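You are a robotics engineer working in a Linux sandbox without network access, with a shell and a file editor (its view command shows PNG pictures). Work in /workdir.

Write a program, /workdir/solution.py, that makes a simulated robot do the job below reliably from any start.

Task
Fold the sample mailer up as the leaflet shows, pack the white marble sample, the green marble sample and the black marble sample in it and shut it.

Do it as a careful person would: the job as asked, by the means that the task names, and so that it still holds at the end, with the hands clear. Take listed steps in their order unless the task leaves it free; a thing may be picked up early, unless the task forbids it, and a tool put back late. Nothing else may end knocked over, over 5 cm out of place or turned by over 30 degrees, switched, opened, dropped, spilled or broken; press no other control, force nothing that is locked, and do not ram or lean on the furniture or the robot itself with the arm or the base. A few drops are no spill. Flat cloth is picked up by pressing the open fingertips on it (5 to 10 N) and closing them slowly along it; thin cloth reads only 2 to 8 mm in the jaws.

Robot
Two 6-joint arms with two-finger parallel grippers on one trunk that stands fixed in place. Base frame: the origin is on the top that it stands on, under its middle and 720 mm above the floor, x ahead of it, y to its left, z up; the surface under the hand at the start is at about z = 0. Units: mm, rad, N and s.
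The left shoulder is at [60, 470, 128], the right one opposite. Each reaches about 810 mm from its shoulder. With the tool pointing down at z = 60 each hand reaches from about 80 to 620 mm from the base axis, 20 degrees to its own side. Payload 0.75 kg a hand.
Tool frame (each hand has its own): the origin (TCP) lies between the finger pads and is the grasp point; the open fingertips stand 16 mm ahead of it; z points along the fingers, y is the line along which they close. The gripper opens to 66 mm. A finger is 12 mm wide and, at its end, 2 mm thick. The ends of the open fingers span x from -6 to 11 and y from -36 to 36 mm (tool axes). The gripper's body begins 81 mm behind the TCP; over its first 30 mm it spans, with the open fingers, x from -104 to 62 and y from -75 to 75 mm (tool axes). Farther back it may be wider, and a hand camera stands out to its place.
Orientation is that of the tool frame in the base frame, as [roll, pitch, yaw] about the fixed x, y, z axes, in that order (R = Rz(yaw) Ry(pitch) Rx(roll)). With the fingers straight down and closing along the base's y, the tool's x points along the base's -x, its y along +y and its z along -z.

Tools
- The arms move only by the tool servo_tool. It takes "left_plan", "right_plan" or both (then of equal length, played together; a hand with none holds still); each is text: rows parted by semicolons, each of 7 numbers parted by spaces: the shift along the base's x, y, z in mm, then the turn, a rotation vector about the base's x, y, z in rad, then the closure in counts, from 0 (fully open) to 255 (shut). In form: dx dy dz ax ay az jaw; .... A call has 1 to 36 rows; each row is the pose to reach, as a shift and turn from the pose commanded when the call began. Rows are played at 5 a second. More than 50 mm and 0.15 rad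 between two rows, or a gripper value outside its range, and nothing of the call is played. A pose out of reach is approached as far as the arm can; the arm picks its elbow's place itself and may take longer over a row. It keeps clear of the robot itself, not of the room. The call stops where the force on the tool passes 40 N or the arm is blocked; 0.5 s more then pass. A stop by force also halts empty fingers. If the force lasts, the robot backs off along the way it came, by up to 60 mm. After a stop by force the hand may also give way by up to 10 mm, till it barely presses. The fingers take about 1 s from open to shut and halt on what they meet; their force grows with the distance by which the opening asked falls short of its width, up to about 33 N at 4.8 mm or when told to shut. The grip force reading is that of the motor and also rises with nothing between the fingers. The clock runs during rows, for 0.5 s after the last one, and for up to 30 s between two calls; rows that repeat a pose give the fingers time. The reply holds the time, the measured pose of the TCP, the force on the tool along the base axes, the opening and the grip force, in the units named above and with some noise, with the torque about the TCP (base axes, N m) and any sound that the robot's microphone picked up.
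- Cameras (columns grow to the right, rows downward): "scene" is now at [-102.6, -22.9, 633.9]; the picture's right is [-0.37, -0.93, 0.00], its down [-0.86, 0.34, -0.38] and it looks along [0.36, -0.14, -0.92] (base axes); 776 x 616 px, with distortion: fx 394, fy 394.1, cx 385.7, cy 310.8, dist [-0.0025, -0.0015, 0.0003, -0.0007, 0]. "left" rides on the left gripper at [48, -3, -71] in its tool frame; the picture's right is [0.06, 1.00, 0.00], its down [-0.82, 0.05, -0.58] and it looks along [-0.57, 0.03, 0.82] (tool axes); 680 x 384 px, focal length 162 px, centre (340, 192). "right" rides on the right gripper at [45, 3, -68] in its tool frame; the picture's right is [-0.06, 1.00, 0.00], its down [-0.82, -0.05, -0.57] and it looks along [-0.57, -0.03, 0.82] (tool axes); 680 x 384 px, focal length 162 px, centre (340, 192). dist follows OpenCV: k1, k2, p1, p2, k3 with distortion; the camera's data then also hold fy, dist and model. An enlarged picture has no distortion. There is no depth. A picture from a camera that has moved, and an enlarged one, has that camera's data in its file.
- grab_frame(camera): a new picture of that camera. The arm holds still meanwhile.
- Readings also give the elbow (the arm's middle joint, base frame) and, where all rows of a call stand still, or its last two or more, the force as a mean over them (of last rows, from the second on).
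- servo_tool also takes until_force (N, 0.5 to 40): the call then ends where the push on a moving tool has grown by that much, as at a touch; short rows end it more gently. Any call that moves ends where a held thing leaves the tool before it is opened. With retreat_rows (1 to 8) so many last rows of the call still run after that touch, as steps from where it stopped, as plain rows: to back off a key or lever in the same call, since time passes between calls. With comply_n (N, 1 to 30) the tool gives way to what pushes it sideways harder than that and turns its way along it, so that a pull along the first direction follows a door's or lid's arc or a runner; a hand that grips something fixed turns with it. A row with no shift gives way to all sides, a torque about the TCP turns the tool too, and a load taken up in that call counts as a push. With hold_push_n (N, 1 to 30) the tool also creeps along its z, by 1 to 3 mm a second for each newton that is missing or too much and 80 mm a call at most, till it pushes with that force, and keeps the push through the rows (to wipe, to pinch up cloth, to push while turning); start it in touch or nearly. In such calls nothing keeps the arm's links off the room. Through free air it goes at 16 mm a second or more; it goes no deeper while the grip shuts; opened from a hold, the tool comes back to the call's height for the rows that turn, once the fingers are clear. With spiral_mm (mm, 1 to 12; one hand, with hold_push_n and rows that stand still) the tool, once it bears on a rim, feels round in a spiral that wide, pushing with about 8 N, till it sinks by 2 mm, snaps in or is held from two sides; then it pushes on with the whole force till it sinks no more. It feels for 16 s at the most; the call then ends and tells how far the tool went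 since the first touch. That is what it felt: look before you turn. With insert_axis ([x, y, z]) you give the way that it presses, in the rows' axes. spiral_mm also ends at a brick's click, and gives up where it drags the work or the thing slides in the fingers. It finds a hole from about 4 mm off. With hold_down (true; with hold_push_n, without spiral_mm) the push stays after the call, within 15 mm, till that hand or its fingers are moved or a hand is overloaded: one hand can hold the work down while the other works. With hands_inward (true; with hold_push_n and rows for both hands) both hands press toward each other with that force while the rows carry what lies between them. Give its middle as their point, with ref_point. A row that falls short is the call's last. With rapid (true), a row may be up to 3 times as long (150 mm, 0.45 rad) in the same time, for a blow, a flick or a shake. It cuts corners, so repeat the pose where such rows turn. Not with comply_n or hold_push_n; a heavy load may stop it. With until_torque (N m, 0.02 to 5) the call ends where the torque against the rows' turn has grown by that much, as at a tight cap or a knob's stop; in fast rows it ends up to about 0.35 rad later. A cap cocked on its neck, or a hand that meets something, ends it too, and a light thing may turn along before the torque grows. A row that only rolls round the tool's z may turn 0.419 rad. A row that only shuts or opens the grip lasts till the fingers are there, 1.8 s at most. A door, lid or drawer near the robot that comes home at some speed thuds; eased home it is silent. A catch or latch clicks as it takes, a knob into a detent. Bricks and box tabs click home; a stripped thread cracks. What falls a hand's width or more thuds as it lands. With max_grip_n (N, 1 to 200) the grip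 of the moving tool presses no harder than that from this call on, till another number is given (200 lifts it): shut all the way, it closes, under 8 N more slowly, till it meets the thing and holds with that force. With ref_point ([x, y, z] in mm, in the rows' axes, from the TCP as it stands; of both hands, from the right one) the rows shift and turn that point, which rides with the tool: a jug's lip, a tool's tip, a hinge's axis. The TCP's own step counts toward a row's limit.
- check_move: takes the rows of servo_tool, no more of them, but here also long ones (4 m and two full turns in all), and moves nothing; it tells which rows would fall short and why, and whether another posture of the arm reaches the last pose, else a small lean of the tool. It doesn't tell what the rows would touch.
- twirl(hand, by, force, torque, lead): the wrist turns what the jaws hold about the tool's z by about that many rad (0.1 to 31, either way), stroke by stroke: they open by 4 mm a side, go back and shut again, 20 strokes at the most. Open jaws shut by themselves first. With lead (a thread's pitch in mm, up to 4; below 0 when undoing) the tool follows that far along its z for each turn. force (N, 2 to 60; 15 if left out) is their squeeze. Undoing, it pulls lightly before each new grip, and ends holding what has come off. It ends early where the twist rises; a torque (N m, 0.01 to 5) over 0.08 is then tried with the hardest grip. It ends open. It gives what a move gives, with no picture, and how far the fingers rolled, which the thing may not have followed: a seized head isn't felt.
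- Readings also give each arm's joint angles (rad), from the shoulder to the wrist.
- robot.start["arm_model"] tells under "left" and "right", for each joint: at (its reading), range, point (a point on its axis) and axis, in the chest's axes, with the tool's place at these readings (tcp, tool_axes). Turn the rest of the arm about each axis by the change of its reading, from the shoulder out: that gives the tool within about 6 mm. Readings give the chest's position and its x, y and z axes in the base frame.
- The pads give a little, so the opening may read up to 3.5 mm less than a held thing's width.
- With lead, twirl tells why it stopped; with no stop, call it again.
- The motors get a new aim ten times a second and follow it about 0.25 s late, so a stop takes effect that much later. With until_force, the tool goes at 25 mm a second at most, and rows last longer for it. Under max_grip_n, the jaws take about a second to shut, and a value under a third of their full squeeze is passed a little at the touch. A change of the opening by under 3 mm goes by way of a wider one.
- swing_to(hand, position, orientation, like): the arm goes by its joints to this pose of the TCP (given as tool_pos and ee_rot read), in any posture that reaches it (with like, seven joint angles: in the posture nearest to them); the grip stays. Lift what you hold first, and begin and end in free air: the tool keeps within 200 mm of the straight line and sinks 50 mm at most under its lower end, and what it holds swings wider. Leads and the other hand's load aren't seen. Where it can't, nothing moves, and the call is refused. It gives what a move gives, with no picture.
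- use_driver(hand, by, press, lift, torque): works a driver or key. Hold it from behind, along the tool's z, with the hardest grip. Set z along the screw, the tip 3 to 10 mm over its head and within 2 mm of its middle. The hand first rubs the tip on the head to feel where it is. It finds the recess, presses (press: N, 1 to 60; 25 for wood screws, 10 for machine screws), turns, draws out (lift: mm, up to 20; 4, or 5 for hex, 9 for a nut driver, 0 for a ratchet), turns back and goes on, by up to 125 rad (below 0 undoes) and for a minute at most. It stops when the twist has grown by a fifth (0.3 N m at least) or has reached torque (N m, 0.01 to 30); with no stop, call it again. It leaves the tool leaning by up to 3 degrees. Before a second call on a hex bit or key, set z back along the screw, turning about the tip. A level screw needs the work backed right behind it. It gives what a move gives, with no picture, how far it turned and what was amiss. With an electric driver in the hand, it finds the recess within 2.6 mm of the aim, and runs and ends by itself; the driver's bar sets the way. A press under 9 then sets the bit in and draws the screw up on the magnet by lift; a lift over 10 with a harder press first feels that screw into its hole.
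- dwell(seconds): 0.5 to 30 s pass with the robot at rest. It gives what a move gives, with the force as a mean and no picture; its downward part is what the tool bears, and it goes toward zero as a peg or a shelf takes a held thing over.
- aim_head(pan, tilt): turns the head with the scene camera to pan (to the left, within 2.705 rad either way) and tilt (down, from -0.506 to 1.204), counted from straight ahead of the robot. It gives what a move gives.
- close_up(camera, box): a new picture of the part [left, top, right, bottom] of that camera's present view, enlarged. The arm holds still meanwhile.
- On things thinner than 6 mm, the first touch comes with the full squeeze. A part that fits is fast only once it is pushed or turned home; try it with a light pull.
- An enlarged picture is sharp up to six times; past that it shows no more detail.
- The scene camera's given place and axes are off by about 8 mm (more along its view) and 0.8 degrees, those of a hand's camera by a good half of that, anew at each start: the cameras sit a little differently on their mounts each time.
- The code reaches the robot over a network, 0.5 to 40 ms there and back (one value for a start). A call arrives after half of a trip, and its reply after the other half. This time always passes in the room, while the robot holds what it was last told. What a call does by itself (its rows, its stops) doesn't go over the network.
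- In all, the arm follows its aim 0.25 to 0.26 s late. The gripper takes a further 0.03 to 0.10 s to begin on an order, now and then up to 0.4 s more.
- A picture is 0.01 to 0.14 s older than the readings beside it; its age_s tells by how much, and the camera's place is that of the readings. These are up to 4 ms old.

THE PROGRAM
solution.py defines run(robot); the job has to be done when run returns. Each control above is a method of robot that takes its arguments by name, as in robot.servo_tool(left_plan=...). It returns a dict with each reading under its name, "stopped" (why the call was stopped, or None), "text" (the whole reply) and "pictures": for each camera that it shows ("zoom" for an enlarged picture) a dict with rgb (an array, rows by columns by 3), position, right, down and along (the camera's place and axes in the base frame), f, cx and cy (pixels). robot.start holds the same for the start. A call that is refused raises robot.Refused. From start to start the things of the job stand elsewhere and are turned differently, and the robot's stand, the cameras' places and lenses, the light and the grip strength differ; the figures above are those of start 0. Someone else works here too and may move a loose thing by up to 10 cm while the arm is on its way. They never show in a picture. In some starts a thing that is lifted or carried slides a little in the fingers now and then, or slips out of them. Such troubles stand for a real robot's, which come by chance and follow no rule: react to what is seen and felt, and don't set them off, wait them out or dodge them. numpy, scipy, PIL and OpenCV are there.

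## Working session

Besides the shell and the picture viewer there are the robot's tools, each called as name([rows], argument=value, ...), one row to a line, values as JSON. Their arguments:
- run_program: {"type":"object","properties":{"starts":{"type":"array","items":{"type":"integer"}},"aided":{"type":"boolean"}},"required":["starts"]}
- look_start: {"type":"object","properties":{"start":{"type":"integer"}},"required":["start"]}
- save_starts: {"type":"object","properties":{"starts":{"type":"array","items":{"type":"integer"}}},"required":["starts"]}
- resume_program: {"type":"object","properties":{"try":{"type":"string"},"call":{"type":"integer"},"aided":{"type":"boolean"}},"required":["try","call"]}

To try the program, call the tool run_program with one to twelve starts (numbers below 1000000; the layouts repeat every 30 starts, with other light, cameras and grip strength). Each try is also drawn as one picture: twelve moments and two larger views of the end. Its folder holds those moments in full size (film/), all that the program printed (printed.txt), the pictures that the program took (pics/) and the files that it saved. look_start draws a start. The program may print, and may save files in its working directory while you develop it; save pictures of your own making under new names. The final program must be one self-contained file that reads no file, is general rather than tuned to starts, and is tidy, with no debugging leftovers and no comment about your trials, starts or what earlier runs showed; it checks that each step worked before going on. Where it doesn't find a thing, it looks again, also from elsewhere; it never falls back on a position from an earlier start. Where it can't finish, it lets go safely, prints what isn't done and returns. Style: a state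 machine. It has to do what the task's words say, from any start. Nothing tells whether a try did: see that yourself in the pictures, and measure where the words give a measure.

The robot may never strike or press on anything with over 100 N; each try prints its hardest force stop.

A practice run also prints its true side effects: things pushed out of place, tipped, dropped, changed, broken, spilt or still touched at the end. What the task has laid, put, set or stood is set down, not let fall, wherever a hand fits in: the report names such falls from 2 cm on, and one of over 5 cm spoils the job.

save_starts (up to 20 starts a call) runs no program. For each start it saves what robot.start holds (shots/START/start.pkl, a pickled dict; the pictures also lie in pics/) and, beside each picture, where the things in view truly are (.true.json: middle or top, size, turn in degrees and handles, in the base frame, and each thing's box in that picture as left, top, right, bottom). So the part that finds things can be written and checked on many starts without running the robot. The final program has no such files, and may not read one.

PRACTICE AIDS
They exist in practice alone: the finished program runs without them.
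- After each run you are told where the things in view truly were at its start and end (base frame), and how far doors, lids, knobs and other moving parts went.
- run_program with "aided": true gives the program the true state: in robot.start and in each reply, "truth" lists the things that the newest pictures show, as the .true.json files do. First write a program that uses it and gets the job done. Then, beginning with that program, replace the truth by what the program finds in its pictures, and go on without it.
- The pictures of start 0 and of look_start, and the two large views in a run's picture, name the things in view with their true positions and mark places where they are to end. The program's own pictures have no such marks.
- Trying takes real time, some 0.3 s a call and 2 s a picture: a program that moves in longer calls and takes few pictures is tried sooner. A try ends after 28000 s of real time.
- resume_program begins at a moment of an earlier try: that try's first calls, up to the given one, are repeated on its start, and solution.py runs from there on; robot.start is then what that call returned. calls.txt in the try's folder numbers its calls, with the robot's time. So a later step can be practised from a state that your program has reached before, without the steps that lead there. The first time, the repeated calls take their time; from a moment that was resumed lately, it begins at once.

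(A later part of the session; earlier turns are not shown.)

View /workdir/view/a.png

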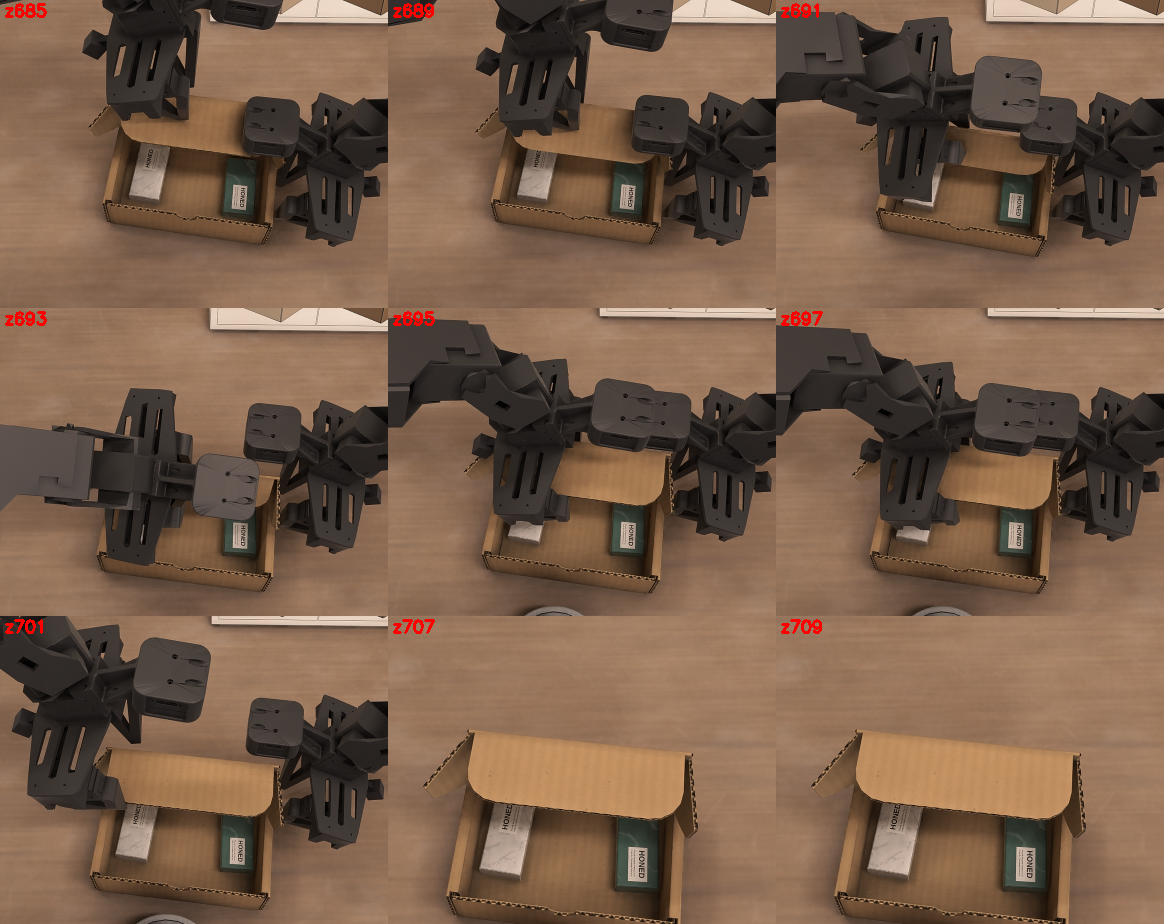

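```bash
cd /workdir; ls; ls dev; cat dev/a_base.py
```

```text
dev
pics
runs
shots
solution.py
start0
view
014_start18.pkl
014_start28.pkl
D
L
a_base.py
b_vision.py
c_model.py
cal1.py
cal2.py
dbg.py
dry.py
e1.py
e10.py
e11.py
e12.py
e13.py
e14.py
e15.py
e16.py
e17.py
e18.py
e19.py
e2.py
e20.py
e21.py
e3.py
e4.py
e5.py
e6.py
e7.py
e8.py
e9.py
fr.py
geo.py
kin.py
kp.py
kp2.py
kp3.py
lib0.py
lib1.py
mk.sh
mont.py
rect.py
vis0.py
x_fold.py
x_lid.py
x_prep.py
"""Fold the sample mailer, pack the three marble samples in it and shut it.

Units are mm, N and, unless a name says otherwise, degrees. The mailer's frame has its origin under the
middle of the base panel, with u toward the lid, v to the left and z up.
"""
import re

import cv2
import numpy as np
from scipy.spatial.transform import Rotation

HANDS = ('left', 'right')
SIDE = {'left': 1, 'right': -1}
OTHER = {'left': 'right', 'right': 'left'}
DOWN = np.diag([-1., 1., -1.])
OPEN, SHUT = 66., 0.
TIP_AHEAD, WRIST_BEHIND = 16., 216.
SLIDING_FRICTION = .55


class Failed(Exception):
    """A step did not work."""


# ---------------------------------------------------------------- geometry

def vec(*values):
    return np.array(values, float)


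def turn(rotvec):
    return cv2.Rodrigues(np.asarray(rotvec, float))[0]


def turn_of(matrix):
    return Rotation.from_matrix(matrix).as_rotvec()


def rot_x(angle):
    return turn([np.radians(angle), 0, 0])


def rot_y(angle):
    return turn([0, np.radians(angle), 0])


def rot_z(angle):
    return turn([0, 0, np.radians(angle)])


def cos(angle):
    return np.cos(np.radians(angle))


def sin(angle):
    return np.sin(np.radians(angle))


def wrap(angle, period=360):
    return (angle + period / 2) % period - period / 2


def norm(vector):
    return float(np.linalg.norm(vector))


def leaning(lean, toward, roll=0):
    """Tool axes whose fingers point down and, by `lean`, toward the heading `toward`.

    With no roll the fingers close in the plane of the lean.
    """
    return rot_z(toward) @ rot_y(-lean) @ rot_z(roll + 90) @ DOWN


class Frame:
    """A place on the table."""

    def __init__(self, x=0., y=0., yaw=0.):
        self.x, self.y, self.yaw = x, y, yaw
        self.origin, self.axes = vec(x, y, 0), rot_z(yaw)

    def world(self, points):
        return np.asarray(points, float) @ self.axes.T + self.origin

    def local(self, points):
        return (np.asarray(points, float) - self.origin) @ self.axes

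    def moved(self, step):
        return Frame(self.x + step[0], self.y + step[1], self.yaw + step[2])


# ---------------------------------------------------------------- arms

class Pose:
    """Where the point between the fingertips is to be, the opening, and the force it is to put forth."""

    def __init__(self, at=None, axes=None, gap=None, push=(0, 0, 0)):
        self.at = None if at is None else np.array(at, float)
        self.axes, self.gap, self.push = axes, gap, np.array(push, float)

    def after(self, last, frame):
        return Pose(last.at if self.at is None else frame.world(self.at),
                    last.axes if self.axes is None else frame.axes @ self.axes,
                    last.gap if self.gap is None else self.gap, frame.axes @ self.push)

    def toward(self, goal, share):
        return Pose(self.at + share * (goal.at - self.at),
                    turn(share * turn_of(goal.axes @ self.axes.T)) @ self.axes,
                    self.gap + share * (goal.gap - self.gap), self.push + share * (goal.push - self.push))


class Arm:
    """An arm's kinematics, its calibration and what it was last told."""
    JOINTS = [0, 1, 3, 4, 5, 6]
    STIFFNESS = vec(72, 200, 130, 40, 110, 10)

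    def __init__(self, hand, start):
        model, chest = start['arm_model'][hand], vec(0, 0, 128)
        self.hand = hand
        self.zero = np.array(model['at'])[self.JOINTS]
        self.range = np.array(model['range'])[self.JOINTS]
        self.points = np.array(model['point'])[self.JOINTS] + chest
        self.shafts = np.array(model['axis'])[self.JOINTS]
        self.shafts /= np.linalg.norm(self.shafts, axis=1)[:, None]
        self.tcp = np.array(model['tcp']) + chest
        self.tool = Rotation.from_matrix(np.array(model['tool_axes']).T).as_matrix()
        self.joint_error, self.shift, self.mount = np.zeros(6), np.zeros(3), np.zeros(6)
        self.heading = np.zeros(6)
        self.read(start)
        self.rebase(self.gap)

    def read(self, reply):
        key = self.hand + '_'
        self.read_at = vec(*reply[key + 'tool_pos'])
        self.read_axes = Rotation.from_euler('xyz', reply[key + 'ee_rot']).as_matrix()
        self.joints = np.array(reply[key + 'joint angles'])[self.JOINTS]
        self.force, self.torque = vec(*reply[key + 'contact_force']), vec(*reply[key + 'ft_torque'])
        self.gap = reply[key + 'finger_gap']
        self.correct()

    def correct(self):
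        """Work out where the fingertips truly are."""
        at, axes, _ = self.forward(self.joints)
        true_at, true_axes, _ = self.forward(self.joints + self.joint_error)
        self.axes = true_axes @ axes.T @ self.read_axes
        self.at = self.read_at + true_at - at + self.shift + TIP_AHEAD * self.axes[:, 2]

    def rebase(self, gap):
        """Take the measured pose as the commanded one, as the robot does after a stop."""
        self.told = self.read_at, self.read_axes
        self.goal = Pose(self.at, self.axes, gap)
        self.bias = np.zeros(6)
        self.unsure = True

    def forward(self, joints):
        axes, offset, points, shafts = np.eye(3), np.zeros(3), [], []
        for point, shaft, angle in zip(self.points, self.shafts, joints - self.zero):
            points.append(axes @ point + offset)
            shafts.append(axes @ shaft)
            step = turn(shaft * angle)
            offset = axes @ (point - step @ point) + offset
            axes = axes @ step
        at, shafts = axes @ self.tcp + offset, np.array(shafts)
        return at, axes @ self.tool, np.vstack([np.cross(shafts, at - np.array(points)).T, shafts.T])

    def inverse(self, at, axes, joints):
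        joints = np.array(joints)
        for _ in range(40):
            now, now_axes, jacobian = self.forward(joints)
            miss = np.r_[at - now, 200 * cv2.Rodrigues(axes @ now_axes.T)[0].ravel()]
            jacobian[3:] *= 200
            step = np.linalg.solve(jacobian.T @ jacobian + 10 * np.eye(6), jacobian.T @ miss)
            size = np.abs(step).max()
            joints += step * min(1, .3 / max(size, 1e-9))
            if size < 2e-5:
                break
        return joints

    def joints_for(self, pose, near):
        """The joint readings at which the fingertips are truly at the pose."""
        at = pose.at - TIP_AHEAD * pose.axes[:, 2] - self.shift
        return self.inverse(at, pose.axes, near + self.joint_error) - self.joint_error

    def lag(self, joints, heading, push):
        """How far the joints stay behind their aim from weight, friction and a push at the tips."""
        _, axes, jacobian = self.forward(joints)
        lever = -(jacobian[2] + np.cross(jacobian[3:].T, -130 * axes[:, 2])[:, 2])
        rising = vec(-4, .024 * lever[1] - 5.2, 2, .1 * lever[3] - 4, .1 * lever[4] - 2.6, -5)
        falling = vec(4, .086 * lever[1] - 6.9, .029 * lever[2] + 8.8, .1 * lever[3] + 4, .1 * lever[4] + 3, 5)
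        torque = jacobian[:3].T @ push + jacobian[3:].T @ np.cross(TIP_AHEAD * axes[:, 2], push)
        return ((rising + falling + heading * (rising - falling)) / 2 - torque / self.STIFFNESS) * 1e-3

    def aims(self, poses):
        """The poses to command so that the fingertips pass through the given ones."""
        joints = rest = self.inverse(self.read_at, self.read_axes, self.joints)
        aims = []
        for pose in poses:
            joints = self.joints_for(pose, joints)
            moving = np.abs(joints - rest) > .0012
            self.heading = np.where(moving, np.sign(joints - rest), self.heading)
            rest = np.where(moving, joints, rest)
            aims.append(self.forward(joints - self.lag(joints, self.heading, pose.push) + self.bias)[:2])
        return aims

    def posture(self, pose):
        """The joint readings for a pose, with the wrist bent down and no joint wound past half a turn."""
        reach = pose.at - WRIST_BEHIND * pose.axes[:, 2] - self.points[0]
        joints = vec(np.arctan2(reach[1], reach[0]), 0, 1.5, 0, 1.5, 0)
        now = self.forward(joints)[1]
        for share in (.34, .67, 1):
            axes = turn(share * turn_of(pose.axes @ now.T)) @ now
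            joints = self.joints_for(Pose(pose.at + WRIST_BEHIND * (axes - pose.axes)[:, 2], axes), joints)
        if wrap(joints[4], 2 * np.pi) < 0:
            joints[3:] = joints[3] + np.pi, -joints[4], joints[5] + np.pi
        return wrap(joints, 2 * np.pi)

    def miss(self):
        """How far each joint is from its goal."""
        now = self.inverse(self.read_at, self.read_axes, self.joints)
        return self.joints_for(self.goal, now) - now

    def reckon_told(self):
        """In free air, recover the commanded pose from the measured one."""
        now = self.inverse(self.read_at, self.read_axes, self.joints)
        self.told = self.forward(now - self.lag(now, self.heading, np.zeros(3)))[:2]
        self.unsure = False

    def after_stop(self):
        """Recover the commanded pose from the measured one and the load on the joints."""
        now = self.inverse(self.read_at, self.read_axes, self.joints)
        self.told = self.forward(now - self.lag(now, np.zeros(6), -self.force))[:2]
        self.bias, self.unsure = np.zeros(6), True


class Body:
    """The robot's two arms, moved in the calibrated frame."""
    MAX_ROWS = 28

    def __init__(self, robot):
        self.robot = robot
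        self.arms = {hand: Arm(hand, robot.start) for hand in HANDS}
        self.heard, self.slips = '', 0

    def call(self, control, **arguments):
        reply = getattr(self.robot, control)(**arguments)
        if 'left_tool_pos' in reply:
            for arm in self.arms.values():
                arm.read(reply)
        self.heard += str(reply.get('heard') or '')
        return reply

    def swing(self, hand, at, axes):
        """Go by the joints through free air; this also fixes the commanded pose."""
        arm = self.arms[hand]
        pose = Pose(at, axes, arm.goal.gap)
        tcp = pose.at - TIP_AHEAD * axes[:, 2]
        reply = self.call('swing_to', hand=hand, position=list(tcp),
                          orientation=list(Rotation.from_matrix(axes).as_euler('xyz')))
        arm.rebase(pose.gap)
        if not reply['stopped']:
            arm.told, arm.goal, arm.unsure = (tcp, axes), pose, False

    def move(self, frame=Frame(), step=35, turn_step=5.5, linger=0, options=None, **paths):
        """Take one hand or both through poses given in the frame. False if the robot stopped on the way."""
        paths = {hand: path if isinstance(path, list) else [path] for hand, path in paths.items()}
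        rows = {hand: [] for hand in paths}
        last = {hand: self.arms[hand].goal for hand in paths}
        for poses in zip(*paths.values()):
            goals = {hand: pose.after(last[hand], frame) for hand, pose in zip(paths, poses)}
            count = max(max(norm(goal.at - last[hand].at) / step,
                            np.degrees(norm(turn_of(goal.axes @ last[hand].axes.T))) / turn_step,
                            norm(goal.push - last[hand].push) / 5) for hand, goal in goals.items())
            count = max(1, int(np.ceil(count - 1e-6)))
            for hand, goal in goals.items():
                rows[hand] += [last[hand].toward(goal, (k + 1) / count) for k in range(count)]
            last = goals
        rows = {hand: poses + [poses[-1]] * linger for hand, poses in rows.items()}
        total, self.slips = len(next(iter(rows.values()))), 0
        return all(self.play({hand: poses[k:k + self.MAX_ROWS] for hand, poses in rows.items()}, options or {})
                   for k in range(0, total, self.MAX_ROWS))

    def play(self, rows, options):
        """Play rows of poses in one call. A stop for a lost touch is noted, and the rest is played then."""
        aims = {hand: [self.arms[hand].told] + self.arms[hand].aims(poses) for hand, poses in rows.items()}
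        plans, sources = {hand + '_plan': [] for hand in rows}, []
        for k in range(len(next(iter(rows.values())))):
            steps = {hand: (aim[k + 1][0] - aim[k][0], turn_of(aim[k + 1][1] @ aim[k][1].T)) for hand, aim in aims.items()}
            parts = 1 + int(max(max(norm(shift) / 48, norm(twist) / .14) for shift, twist in steps.values()))
            sources += [k] * parts
            for hand, (shift, twist) in steps.items():
                (at, axes), (from_at, from_axes) = aims[hand][0], aims[hand][k]
                for share in np.arange(1, parts + 1) / parts:
                    row = *(from_at + share * shift - at), *turn_of(turn(share * twist) @ from_axes @ axes.T)
                    plans[hand + '_plan'].append(' '.join('%.4f' % x for x in row)
                                                 + ' %d' % round(255 * np.clip(1 - rows[hand][k].gap / OPEN, 0, 1)))
        reply = self.call('servo_tool', **{key: '; '.join(plan) for key, plan in plans.items()}, **options)
        for hand, poses in rows.items():
            self.arms[hand].told, self.arms[hand].goal = aims[hand][-1], poses[-1]
        if not reply['stopped']:
            short = [hand for hand in rows if hand + ' hand out of reach' in reply['text']]
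            for hand in short:
                self.arms[hand].after_stop()
            return not short
        for arm in self.arms.values():
            arm.after_stop()
        row = re.search(r'stopped in row (\d+)', reply['text'])
        if 'left the tool' in reply['text'] and row and self.slips < 3:
            self.slips += 1
            rest = {hand: poses[sources[min(int(row[1]), len(sources)) - 1]:] for hand, poses in rows.items()}
            count = len(next(iter(rest.values())))
            return self.play({hand: rest.get(hand, [arm.goal] * count) for hand, arm in self.arms.items()}, options)
        for arm in self.arms.values():
            arm.goal = Pose(arm.at, arm.axes, arm.goal.gap if arm.goal.gap < 1 and arm.gap < 40 else arm.gap)
        return False

    def route(self, hand, frame, pose, height):
        """The way to a pose over the given height, with the wrist's joints turning evenly."""
        arm = self.arms[hand]
        goal = pose.after(arm.goal, frame)
        ends = [Pose((*end.at[:2], max(end.at[2], height)), end.axes) for end in (arm.goal, goal)]
        first, last = arm.joints_for(ends[0], arm.joints), arm.posture(ends[1])
        way = [Pose(ends[0].at)]
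        for share in np.linspace(0, 1, 7)[1:]:
            axes = arm.forward(first + share * (last - first) + arm.joint_error)[1]
            way.append(Pose(ends[0].at + share * (ends[1].at - ends[0].at), axes, goal.gap))
        return way + [Pose(goal.at, goal.axes)]

    def travel(self, frame=Frame(), height=0, **poses):
        """Take one hand or both through free air to poses given in the frame."""
        done = self.move(step=45, turn_step=7, **{hand: self.route(hand, frame, pose, height) for hand, pose in poses.items()})
        self.settle(*poses)
        return done

    def bear(self, force, **places):
        """Slide to places on the table while pressing down, at whatever height the fingertips have met it."""
        paths = {}
        for hand, place in places.items():
            arm = self.arms[hand]
            way = vec(*(place - arm.goal.at)[:2], 0)
            push = force * (SLIDING_FRICTION * way / max(norm(way), 3) - vec(0, 0, 1))
            paths[hand] = [Pose(vec(*arm.goal.at[:2], arm.at[2]) + share * way, push=push) for share in (.2, 1)]
        return self.move(step=12, **paths)

    def touch_down(self, *hands, force=8.):
        """Sink until the fingertips bear on something. False if they meet nothing within 30 mm."""
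        arms = [self.arms[hand] for hand in hands]
        tops = [arm.at[2] for arm in arms]
        while all(top - arm.at[2] < 30 for top, arm in zip(tops, arms)):
            before = [arm.at[2] for arm in arms]
            self.move(**{arm.hand: Pose((*arm.goal.at[:2], arm.at[2] - 1), push=(0, 0, -force)) for arm in arms})
            if all(height - arm.at[2] < .4 and arm.force[2] > 3 for height, arm in zip(before, arms)):
                return True
            for height, arm in zip(before, arms):
                if height - arm.at[2] < .4 and arm.force[2] <= 3:
                    arm.bias += arm.miss()
        return False

    def settle(self, *hands, within=1.2):
        """In free air, take out what the joints' friction has left of the way."""
        for attempt in range(3):
            off = [hand for hand in hands if norm(self.arms[hand].at - self.arms[hand].goal.at) > within]
            for hand in hands:
                arm = self.arms[hand]
                if arm.unsure or (hand in off and norm(arm.at - arm.goal.at) > 4):
                    arm.reckon_told()
                    arm.bias = np.zeros(6)
                elif hand in off and attempt:
                    arm.bias += .7 * arm.miss()
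            if not off:
                break
            self.move(**{hand: Pose() for hand in off})
        for hand in hands:
            self.arms[hand].bias = np.zeros(6)

    def picture(self, camera):
        return self.call('grab_frame', camera=camera)['pictures'][camera]
```

```bash
cd /workdir; cat dev/b_vision.py dev/c_model.py dev/dbg.py
```

```text
# ---------------------------------------------------------------- the mailer's shape

CARD = 3.
WALL_U, WALL_V, LID_U, TUCK_U = 56.6, 88.3, 114.6, 224.2
EAR_V, WING_V, TOP_V, INNER_V, EDGE_V, FRONT_U = 85., 77., 146.3, 153.3, 210.5, -114.8
EAR = [(112.3, 85.8), (110.4, 113.4), (96.7, 138.4), (63.5, 138.4), (59.6, 134.3), (59.6, 85.8)]
WING = [(217.3, 77.8), (200.3, 126.6), (163.7, 126.6), (148, 117), (138, 109.5), (129, 101.5), (122.5, 93),
        (118.5, 85), (117, 77.8)]
TUCK = [(275.3, 50.5), (273.5, 58.8), (268.8, 66), (261, 71), (252.5, 72.7), (TUCK_U, 72.7)]
INNER = [(53.5, INNER_V), (50.3, EDGE_V), (40.7, EDGE_V), (39, 213.3), (20.5, 213.3), (18.8, EDGE_V)]
FRONT = [(FRONT_U, 85.8), (FRONT_U, 10.8), (-109.5, 9.3), (-105.6, 5.4)]


def mirror_u(points):
    return [(-u, v) for u, v in points[::-1]]


def mirror_v(points):
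    return [(u, -v) for u, v in points[::-1]]


def both_v(points):
    return points + mirror_v(points)


SIDE_FLAP = [(WALL_U, WALL_V), (58, 95), (58, 147.8), (53.8, 147.8)] + INNER
OUTLINE = np.array(both_v(TUCK + [(TUCK_U, 77.8)] + WING + [(LID_U, 77.8), (LID_U, 85.8)] + EAR + SIDE_FLAP
                          + mirror_u(SIDE_FLAP) + mirror_u(EAR) + FRONT))
SLOTS = [np.array([(a, c), (a, d), (b, d), (b, c)]) for a, b in ((17.8, 41.7), (-41.7, -17.8))
         for c, d in ((80, 84.7), (-84.7, -80))]


def rim(polygon, spacing, shortest=9., outward=1):
    """Points along a polygon's sides, with the sides' outward normals."""
    polygon = np.asarray(polygon, float)
    following = np.roll(polygon, -1, 0)
    sense = outward * np.sign(np.sum(polygon[:, 0] * following[:, 1] - polygon[:, 1] * following[:, 0]))
    points, normals = [], []
    for a, b in zip(polygon, following):
        length = norm(b - a)
        if length >= shortest:
            along, count = (b - a) / length, max(1, int((length - 3) / spacing))
            points += [a + along * (1.5 + (k + .5) / count * (length - 3)) for k in range(count)]
            normals += [sense * vec(along[1], -along[0])] * count
    return np.array(points), np.array(normals)


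def flat_edges():
    """Points and normals of the edges at which the flat blank shows against the table."""
    points, normals = rim(OUTLINE, 4)
    seen = (np.abs(np.abs(points[:, 0]) - 58.8) > 2) | (np.abs(points[:, 1]) > 140)
    parts = [(points[seen], normals[seen])] + [rim(slot, 4, 4, -1) for slot in SLOTS]
    points, normals = (np.vstack(part) for part in zip(*parts))
    return np.c_[points, np.full(len(points), CARD)], np.c_[normals, np.zeros(len(points))]


FLAT_EDGES = flat_edges()


# ---------------------------------------------------------------- pictures

class View:
    """A picture with the lens and the place of its camera."""

    def __init__(self, picture, at=None, axes=None):
        self.picture, self.rgb = picture, picture['rgb']
        self.at = vec(*picture['position']) if at is None else at
        if axes is None:
            axes = Rotation.from_matrix(np.array([picture['right'], picture['down'], picture['along']]).T).as_matrix()
        self.axes = axes
        self.focal = vec(picture['f'], picture.get('fy', picture['f']))
        self.centre = vec(picture['cx'], picture['cy'])

    def pixels(self, points):
        seen = (np.asarray(points, float) - self.at) @ self.axes
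        flat = seen[..., :2] / np.maximum(seen[..., 2:], 1e-3)
        if self.picture.get('dist') is not None:
            k1, k2, p1, p2, k3 = self.picture['dist']
            a, b, r = flat[..., :1], flat[..., 1:], np.minimum((flat ** 2).sum(-1, keepdims=True), 2.5)
            flat = flat * (1 + k1 * r + k2 * r ** 2 + k3 * r ** 3) + np.concatenate(
                [2 * p1 * a * b + p2 * (r + 2 * a * a), p1 * (r + 2 * b * b) + 2 * p2 * a * b], -1)
        return flat * self.focal + self.centre

    def inside(self, pixels, margin=3):
        return ((pixels > margin) & (pixels < vec(*self.rgb.shape[1::-1]) - margin)).all(-1)

    def moved(self, step):
        """The same picture from a camera shifted (mm) and turned (mrad) by the step."""
        return View(self.picture, self.at + step[:3], turn(step[3:] * 1e-3) @ self.axes)

    def carried(self, old, new):
        """The same picture from a camera that stands to the new frame as this one does to the old."""
        return View(self.picture, new.world(old.local(self.at)), new.axes @ old.axes.T @ self.axes)


def sample(image, pixels):
    """The image's values at the pixels."""
    pixels = np.asarray(pixels, np.float32)
    grid = pixels.reshape(-1, pixels.shape[-2], 2) - .5
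    values = cv2.remap(image, grid[..., 0], grid[..., 1], cv2.INTER_LINEAR, borderMode=cv2.BORDER_REPLICATE)
    return values.reshape(pixels.shape[:-1] + image.shape[2:])


def cardness(rgb):
    """High on the card, lower on the wooden table."""
    colours = rgb.astype(np.float32)
    return cv2.GaussianBlur(1.3 * colours[..., 1] - colours[..., 2], (0, 0), .7)


def edge_normals(view, points, normals, tangents):
    """Where edge points lie in the picture, with the edges' directions and outward normals there."""
    pixels = view.pixels(points)
    along = view.pixels(points + .5 * tangents) - pixels
    along /= np.linalg.norm(along, axis=1)[:, None] + 1e-9
    across = np.c_[along[:, 1], -along[:, 0]]
    across *= np.sign(((view.pixels(points + .5 * normals) - pixels) * across).sum(1) + 1e-12)[:, None]
    return pixels, along, across


def peaks(response, offsets, reach):
    """For each row, the offset and the height of the strongest response near the middle."""
    best = np.clip((response * np.exp(-.5 * (offsets / (.9 * reach)) ** 2)).argmax(1), 1, len(offsets) - 2)
    before, top, after = (response[np.arange(len(best)), best + k] for k in (-1, 0, 1))
    fine = np.clip(.5 * (before - after) / np.minimum(before - 2 * top + after, -1e-6), -1, 1)
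    return offsets[best] + .5 * fine, top


def place_camera(view, blank, reaches=(22, 12, 6, 3, 2, 2)):
    """Fit a camera's place to the flat blank's edges. Returns the view and how many edge points agree."""
    points, normals = blank.world(FLAT_EDGES[0]), FLAT_EDGES[1] @ blank.axes.T
    image = cardness(view.rgb)
    bright = view.rgb.max(-1)
    hidden = cv2.dilate((bright < .42 * np.percentile(bright, 90)).astype(np.uint8), np.ones((5, 5))).astype(np.float32)
    for reach in reaches:
        pixels, along, across = edge_normals(view, points, normals, np.cross(normals, [0, 0, 1.]))
        offsets = np.arange(-reach - 1, reach + 1.01, .5)
        line = pixels[:, None] + offsets[:, None] * across[:, None]
        profile = sum(sample(image, line + k * along[:, None]) for k in (-1, 0, 1)) / 3
        offset, height = peaks(profile[:, :-4] - profile[:, 4:], offsets[2:-2], reach)
        found = pixels + offset[:, None] * across
        good = (view.inside(pixels) & ((points - view.at) @ view.axes[:, 2] > 20) & (height > 5)
                & (sample(hidden, found) < .01))
        if good.sum() < 20:
            return view, 0
        for k in range(6):
            now = view.pixels(points[good])
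            miss = ((found[good] - now) * across[good]).sum(1)
            slopes = np.stack([((view.moved(.01 * unit).pixels(points[good]) - now) * across[good]).sum(1) / .01
                               for unit in np.eye(6)], 1)
            scale = max(.35, reach / 4 * .75 ** k)
            weighted = slopes.T / (1 + (miss / scale) ** 2) ** (2 if k else 1)
            view = view.moved(np.linalg.solve(weighted @ slopes + 1e-3 * scale ** 2 * np.eye(6), weighted @ miss))
    return view, int((np.abs(miss) < .7).sum())


def level_camera(view, blank, reaches):
    """Fit height and tilt of the camera, and the blank's place, taking the camera's x, y and heading as given."""
    fitted, agree = place_camera(view, blank, reaches)
    yaw = np.degrees(turn_of(view.axes @ fitted.axes.T)[2])
    old, new = Frame(*fitted.at[:2]), Frame(*view.at[:2], yaw)
    return fitted.carried(old, new), Frame(*new.world(old.local(blank.origin))[:2], blank.yaw + yaw), agree


def hand_view(arm, picture):
    """A hand camera's picture at the camera's calibrated place."""
    given = View(picture)
    at, axes = (given.at - arm.read_at) @ arm.read_axes, arm.read_axes.T @ given.axes
    return View(picture, arm.at + arm.axes @ (at + arm.mount[:3] - vec(0, 0, TIP_AHEAD)),
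                arm.axes @ turn(arm.mount[3:]) @ axes)


def sighting(arm, given, fitted):
    """The linear equations that one located picture gives for joint errors, arm shift and camera mount."""
    at, axes, jacobian = arm.forward(arm.joints)
    jacobian[:3] += np.cross(jacobian[3:].T, given.at - at).T
    zero = np.zeros((3, 3))
    slopes = np.hstack([jacobian, np.vstack([np.eye(3), zero]), np.block([[axes, zero], [zero, axes]])])
    weights = vec(1, 1, 1, 200, 200, 200)
    return slopes * weights[:, None], np.r_[fitted.at - given.at, turn_of(fitted.axes @ given.axes.T)] * weights


def calibrate(arm, sightings):
    """Solve the sightings for the arm's errors. Returns the typical miss in mm."""
    slopes, seen = (np.concatenate(part) for part in zip(*sightings))
    spread = vec(.02, .02, .02, .03, .03, .03, 10, 10, 1.5, 3, 3, 3, .006, .006, .006)
    weights = np.ones(len(seen))
    for _ in range(6):
        weighted = slopes.T * weights
        errors = np.linalg.solve(weighted @ slopes + np.diag(.5 / spread ** 2), weighted @ seen)
        miss = seen - slopes @ errors
        weights = 1 / (1 + (miss / 1.2) ** 2)
    arm.joint_error, arm.shift, arm.mount = errors[:6], errors[6:9], errors[9:]
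    arm.correct()
    return 1.48 * float(np.median(np.abs(miss)))


# ---------------------------------------------------------------- the mailer, folded any way

def panel_table():
    """For each panel: its parent, a point of its crease, the way it points when flat, and its outline."""
    panels = {
        'base': (None, (0, 0), (1, 0), both_v([(WALL_U, WALL_V), (-WALL_U, WALL_V)])),
        'front': ('base', (-WALL_U, 0), (-1, 0), both_v([(-WALL_U, 85.8)] + FRONT)),
        'back': ('base', (WALL_U, 0), (1, 0), both_v([(LID_U, 85.8), (WALL_U, 85.8)])),
        'lid': ('back', (LID_U, 0), (1, 0), both_v([(TUCK_U, 77.8), (LID_U, 77.8)])),
        'tuck': ('lid', (TUCK_U, 0), (1, 0), both_v(TUCK))}
    for hand, side in SIDE.items():
        for name, parent, crease, outline in (
                ('front ear', 'front', EAR_V, mirror_u(EAR)), ('back ear', 'back', EAR_V, EAR),
                ('wing', 'lid', WING_V, WING),
                ('outer', 'base', WALL_V, [(58, WALL_V), (58, TOP_V), (-58, TOP_V), (-58, WALL_V)]),
                ('top', hand + ' outer', TOP_V, [(54, TOP_V), (54, INNER_V), (-54, INNER_V), (-54, TOP_V)]),
                ('inner', hand + ' top', INNER_V, INNER + mirror_u(INNER))):
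            panels[hand + ' ' + name] = parent, (0, side * crease), (0, side), [(u, side * v) for u, v in outline]
    return panels


PANELS = panel_table()
NAMES = list(PANELS)
LAYOUT_CORNER = vec(-130, -230)


def layout_map():
    """The flat blank at a pixel a millimetre, each panel marked with its number, the rest with -1."""
    labels = np.full((460, 420), -1, np.int32)
    for number, (*_, outline) in enumerate(PANELS.values()):
        cv2.fillPoly(labels, [np.round((np.array(outline) - LAYOUT_CORNER) * 8).astype(np.int32)], number, shift=3)
    return labels


LAYOUT = layout_map()


def panel_at(points):
    cells = np.clip(np.round(points[..., :2] - LAYOUT_CORNER), 0, (419, 459)).astype(int)
    return LAYOUT[cells[..., 1], cells[..., 0]]


def edge_table():
    """Points along all edges, with their outward normals, their panels and the panels beyond them."""
    parts = []
    for number, (*_, outline) in enumerate(PANELS.values()):
        points, normals = rim(outline, 4, 8)
        parts.append((points, normals, np.full(len(points), number), panel_at(points + 1.3 * normals)))
    for slot in SLOTS:
        points, normals = rim(slot, 4, 4, -1)
        parts.append((points, normals, np.zeros(len(points), int), np.full(len(points), -1)))
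    points, normals, owners, beyond = (np.concatenate(part) for part in zip(*parts))
    beyond[beyond == owners] = -1
    return np.c_[points, np.full(len(points), CARD / 2)], np.c_[normals, np.zeros(len(points))], owners, beyond


EDGE_POINTS, EDGE_NORMALS, EDGE_OWNERS, EDGE_BEYOND = edge_table()


class Mailer:
    """The mailer's place and the angles of its creases."""

    def __init__(self, frame, angles=None):
        self.frame, self.angles = frame, dict(angles or dict.fromkeys(NAMES[1:], 0.))

    def bent(self, changes):
        return Mailer(self.frame, {**self.angles, **changes})

    def placing(self):
        """For each panel the rotation and the offset that take its flat points to the table's frame."""
        placed = {'base': (self.frame.axes, self.frame.origin)}
        for name, (parent, crease, way, _) in PANELS.items():
            if parent:
                axes, offset = placed[parent]
                step, pivot = turn(np.radians(self.angles[name]) * vec(way[1], -way[0], 0)), vec(*crease, CARD / 2)
                placed[name] = axes @ step, axes @ (pivot - step @ pivot) + offset
        return tuple(np.array(part) for part in zip(*placed.values()))

    def first_hit(self, eye, points):
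        """The panel that the ray to each point meets first (-1 for none), and how far before the point."""
        axes, offsets = self.placing()
        eyes = np.einsum('pij,pi->pj', axes, eye - offsets)[:, None]
        rays = (points - eye) @ axes
        share = (CARD / 2 - eyes[..., 2]) / np.where(np.abs(rays[..., 2]) < 1e-6, 1e-6, rays[..., 2])
        hit = (panel_at(eyes + share[..., None] * rays) == np.arange(len(axes))[:, None]) & (share > 0)
        share = np.where(hit, share, np.inf)
        return np.where(hit.any(0), share.argmin(0), -1), (1 - share.min(0)) * np.linalg.norm(points - eye, axis=1)

    def edges(self, eye):
        """All edge points on the face turned to the eye, with their normals and tangents."""
        axes, offsets = (part[EDGE_OWNERS] for part in self.placing())
        points = np.einsum('nij,nj->ni', axes, EDGE_POINTS) + offsets
        normals = np.einsum('nij,nj->ni', axes, EDGE_NORMALS)
        faces = axes[:, :, 2] * np.sign(((eye - points) * axes[:, :, 2]).sum(1))[:, None]
        return points + CARD / 2 * faces, normals, np.cross(normals, faces), faces

    def in_sight(self, eye):
        """Which edge points the mailer itself does not hide, and which of them stand against the table."""
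        points, normals, _, faces = self.edges(eye)
        points = points - CARD / 2 * faces
        panel, before = self.first_hit(eye, points - 2 * normals)
        seen = (panel == EDGE_OWNERS) | (before < 1)
        panel, before = self.first_hit(eye, points + 4 * normals)
        return seen & (before < 8), panel < 0


def track_flat(view, mailer, reaches=(14, 7, 3, 2)):
    """Fit the mailer's place to the edges that lie on the table. Returns it and how many points agree."""
    image = cardness(view.rgb)
    for reach in reaches:
        points, normals, tangents, _ = mailer.edges(view.at)
        seen, alone = mailer.in_sight(view.at)
        use = seen & (alone | (np.arange(len(seen)) >= len(seen) - 48)) & (EDGE_BEYOND < 0) & (points[:, 2] < 4)
        points, normals, tangents = points[use], normals[use], tangents[use]
        pixels, along, across = edge_normals(view, points, normals, tangents)
        offsets = np.arange(-reach - 1, reach + 1.01, .5)
        line = pixels[:, None] + offsets[:, None] * across[:, None]
        profile = sum(sample(image, line + k * along[:, None]) for k in (-1, 0, 1)) / 3
        offset, height = peaks(profile[:, :-4] - profile[:, 4:], offsets[2:-2], reach)
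        good = view.inside(pixels) & (height > 5)
        found, local, frame = (pixels + offset[:, None] * across)[good], mailer.frame.local(points[good]), mailer.frame
        for k in range(6):
            now = view.pixels(frame.world(local))
            miss = ((found - now) * across[good]).sum(1)
            slopes = np.stack([((view.pixels(frame.moved(.01 * unit).world(local)) - now) * across[good]).sum(1) / .01
                               for unit in np.eye(3)], 1)
            scale = max(.5, reach / 3 * .75 ** k)
            weighted = slopes.T / (1 + (miss / scale) ** 2) ** (2 if k else 1)
            frame = frame.moved(np.linalg.solve(weighted @ slopes + 1e-3 * np.eye(3), weighted @ miss))
        mailer = Mailer(frame, mailer.angles)
    return mailer, int((np.abs(miss) < 1).sum())


# ---- dev only
import pickle, json, time, os
np.set_printoptions(precision=1, suppress=True, linewidth=220)
_log = open('log.txt', 'a')
def log(*a): print('#%d' % Body.n, *a, file=_log, flush=True)
Body.n = 0; Body.truth = None
_call = Body.call
def _c(s, control, **k):
    r = _call(s, control, **k); Body.n += 1
    if r.get('truth'): Body.truth = r['truth']
    if control in ('servo_tool', 'swing_to', 'dwell'):
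        odd = [l for l in r['text'].split('\n') if not l.startswith(('time_s', 'left_', 'right_', 'left joints', 'right joints', 'chest', 'head', 'stops so far'))]
        if odd: log('!!', ' | '.join(odd)[:260])
    return r
Body.call = _c
def show(b, h, tag='', F=None):
    a = b.arms[h]; F = F or Frame()
    log(tag, h[0], 'aim', F.local(a.goal.at), 'err', (a.at - a.goal.at) @ F.axes, 'F', a.force @ F.axes, 'gap', a.gap)
def angles():
    return {''.join(w[0] for w in t['name'].split()[2:]): t['now'] for t in Body.truth or [] if 'now' in t and 'mailer' in t['name']}
def tbox():
    M = [t for t in Body.truth if t['name'] == 'sample mailer']
    return Frame(*M[0]['centre'][:2], M[0]['yaw'] + 90) if M else None
def mark(job, name):
    b = job.body; r = b.robot; b.robot = None
    pickle.dump((Body.n, _plain(job)), open('mark_%s.pkl' % name, 'wb')); b.robot = r; log('MARK', name)
def _plain(o):
    if type(o).__name__ in ('Job', 'Body', 'Arm', 'Pose', 'Frame', 'View', 'Mailer', 'Sample', 'Table'): return ('@', type(o).__name__, _plain(o.__dict__))
    if isinstance(o, dict): return {k: _plain(v) for k, v in o.items()}
    if isinstance(o, list): return [_plain(v) for v in o]
    return o
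def _rich(o):
    if isinstance(o, tuple) and len(o) == 3 and isinstance(o[0], str) and o[0] == '@':
        x = object.__new__(globals()[o[1]]); x.__dict__.update(_rich(o[2])); return x
    if isinstance(o, dict): return {k: _rich(v) for k, v in o.items()}
    if isinstance(o, list): return [_rich(v) for v in o]
    return o
def restore(robot, run, name):
    import glob
    Body.n, j = pickle.load(open(glob.glob('/workdir/runs/%s_*/mark_%s.pkl' % (run, name))[0], 'rb')); j = _rich(j); j.body.robot = robot
    return j
def snap(job, tag='', half=125, at=(20, 0, 40)):
    b = job.body; u, v = job.scene.pixels(job.box.world(at)); hh = half * 616 / 776
    u = min(max(u, half), 775 - half); v = min(max(v, hh), 615 - hh)
    p = b.call('close_up', camera='scene', box=[int(u - half), int(v - hh), int(u + half), int(v + hh)])['pictures']['zoom']
    cv2.imwrite('z%03d.png' % Body.n, p['rgb'][:, :, ::-1]); d = angles(); M = [t for t in Body.truth or [] if t['name'] == 'sample mailer']
    pickle.dump((_plain(View(p, job.scene.at, job.scene.axes)), _plain(job.box), Body.truth, {h: (a.at, a.axes, a.gap) for h, a in b.arms.items()}), open('z%03d.pkl' % Body.n, 'wb'))
    log(tag, [(*m['centre'], m['yaw'] + 90, m['tilt']) for m in M], ' '.join('%s=%.0f' % kv for kv in sorted(d.items()) if abs(kv[1]) > .5))
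    return d
_play = Body.play
def _p(s, rows, options):
    d = _play(s, rows, options)
    with open('loads.pkl', 'ab') as f:
        for h, a in s.arms.items():
            if d and not a.unsure:
                q = a.inverse(a.read_at, a.read_axes, a.joints); qc = a.inverse(*a.told, q); _, R, Jm = a.forward(q)
                pickle.dump(dict(n=Body.n, h=h, moved=h in rows, q=q, qc=qc, head=a.heading.copy(), push=a.goal.push, F=a.force, tau=-(Jm[:3].T @ a.force * 1e-3 + Jm[3:].T @ a.torque), err=a.at - a.goal.at, J=Jm, R=R), f)
    return d
Body.play = _p
_read = Arm.read
def _r(s, reply): s.torque = vec(*reply[s.hand + '_ft_torque']); _read(s, reply)
Arm.read = _r
_call2 = Body.call
def _c2(s, control, **k):
    r = _call2(s, control, **k)
    with open('texts.txt', 'a') as f: f.write('#%d %s %s\n%s\n' % (Body.n, control, sorted(r), r['text']))
    return r
Body.call = _c2
```

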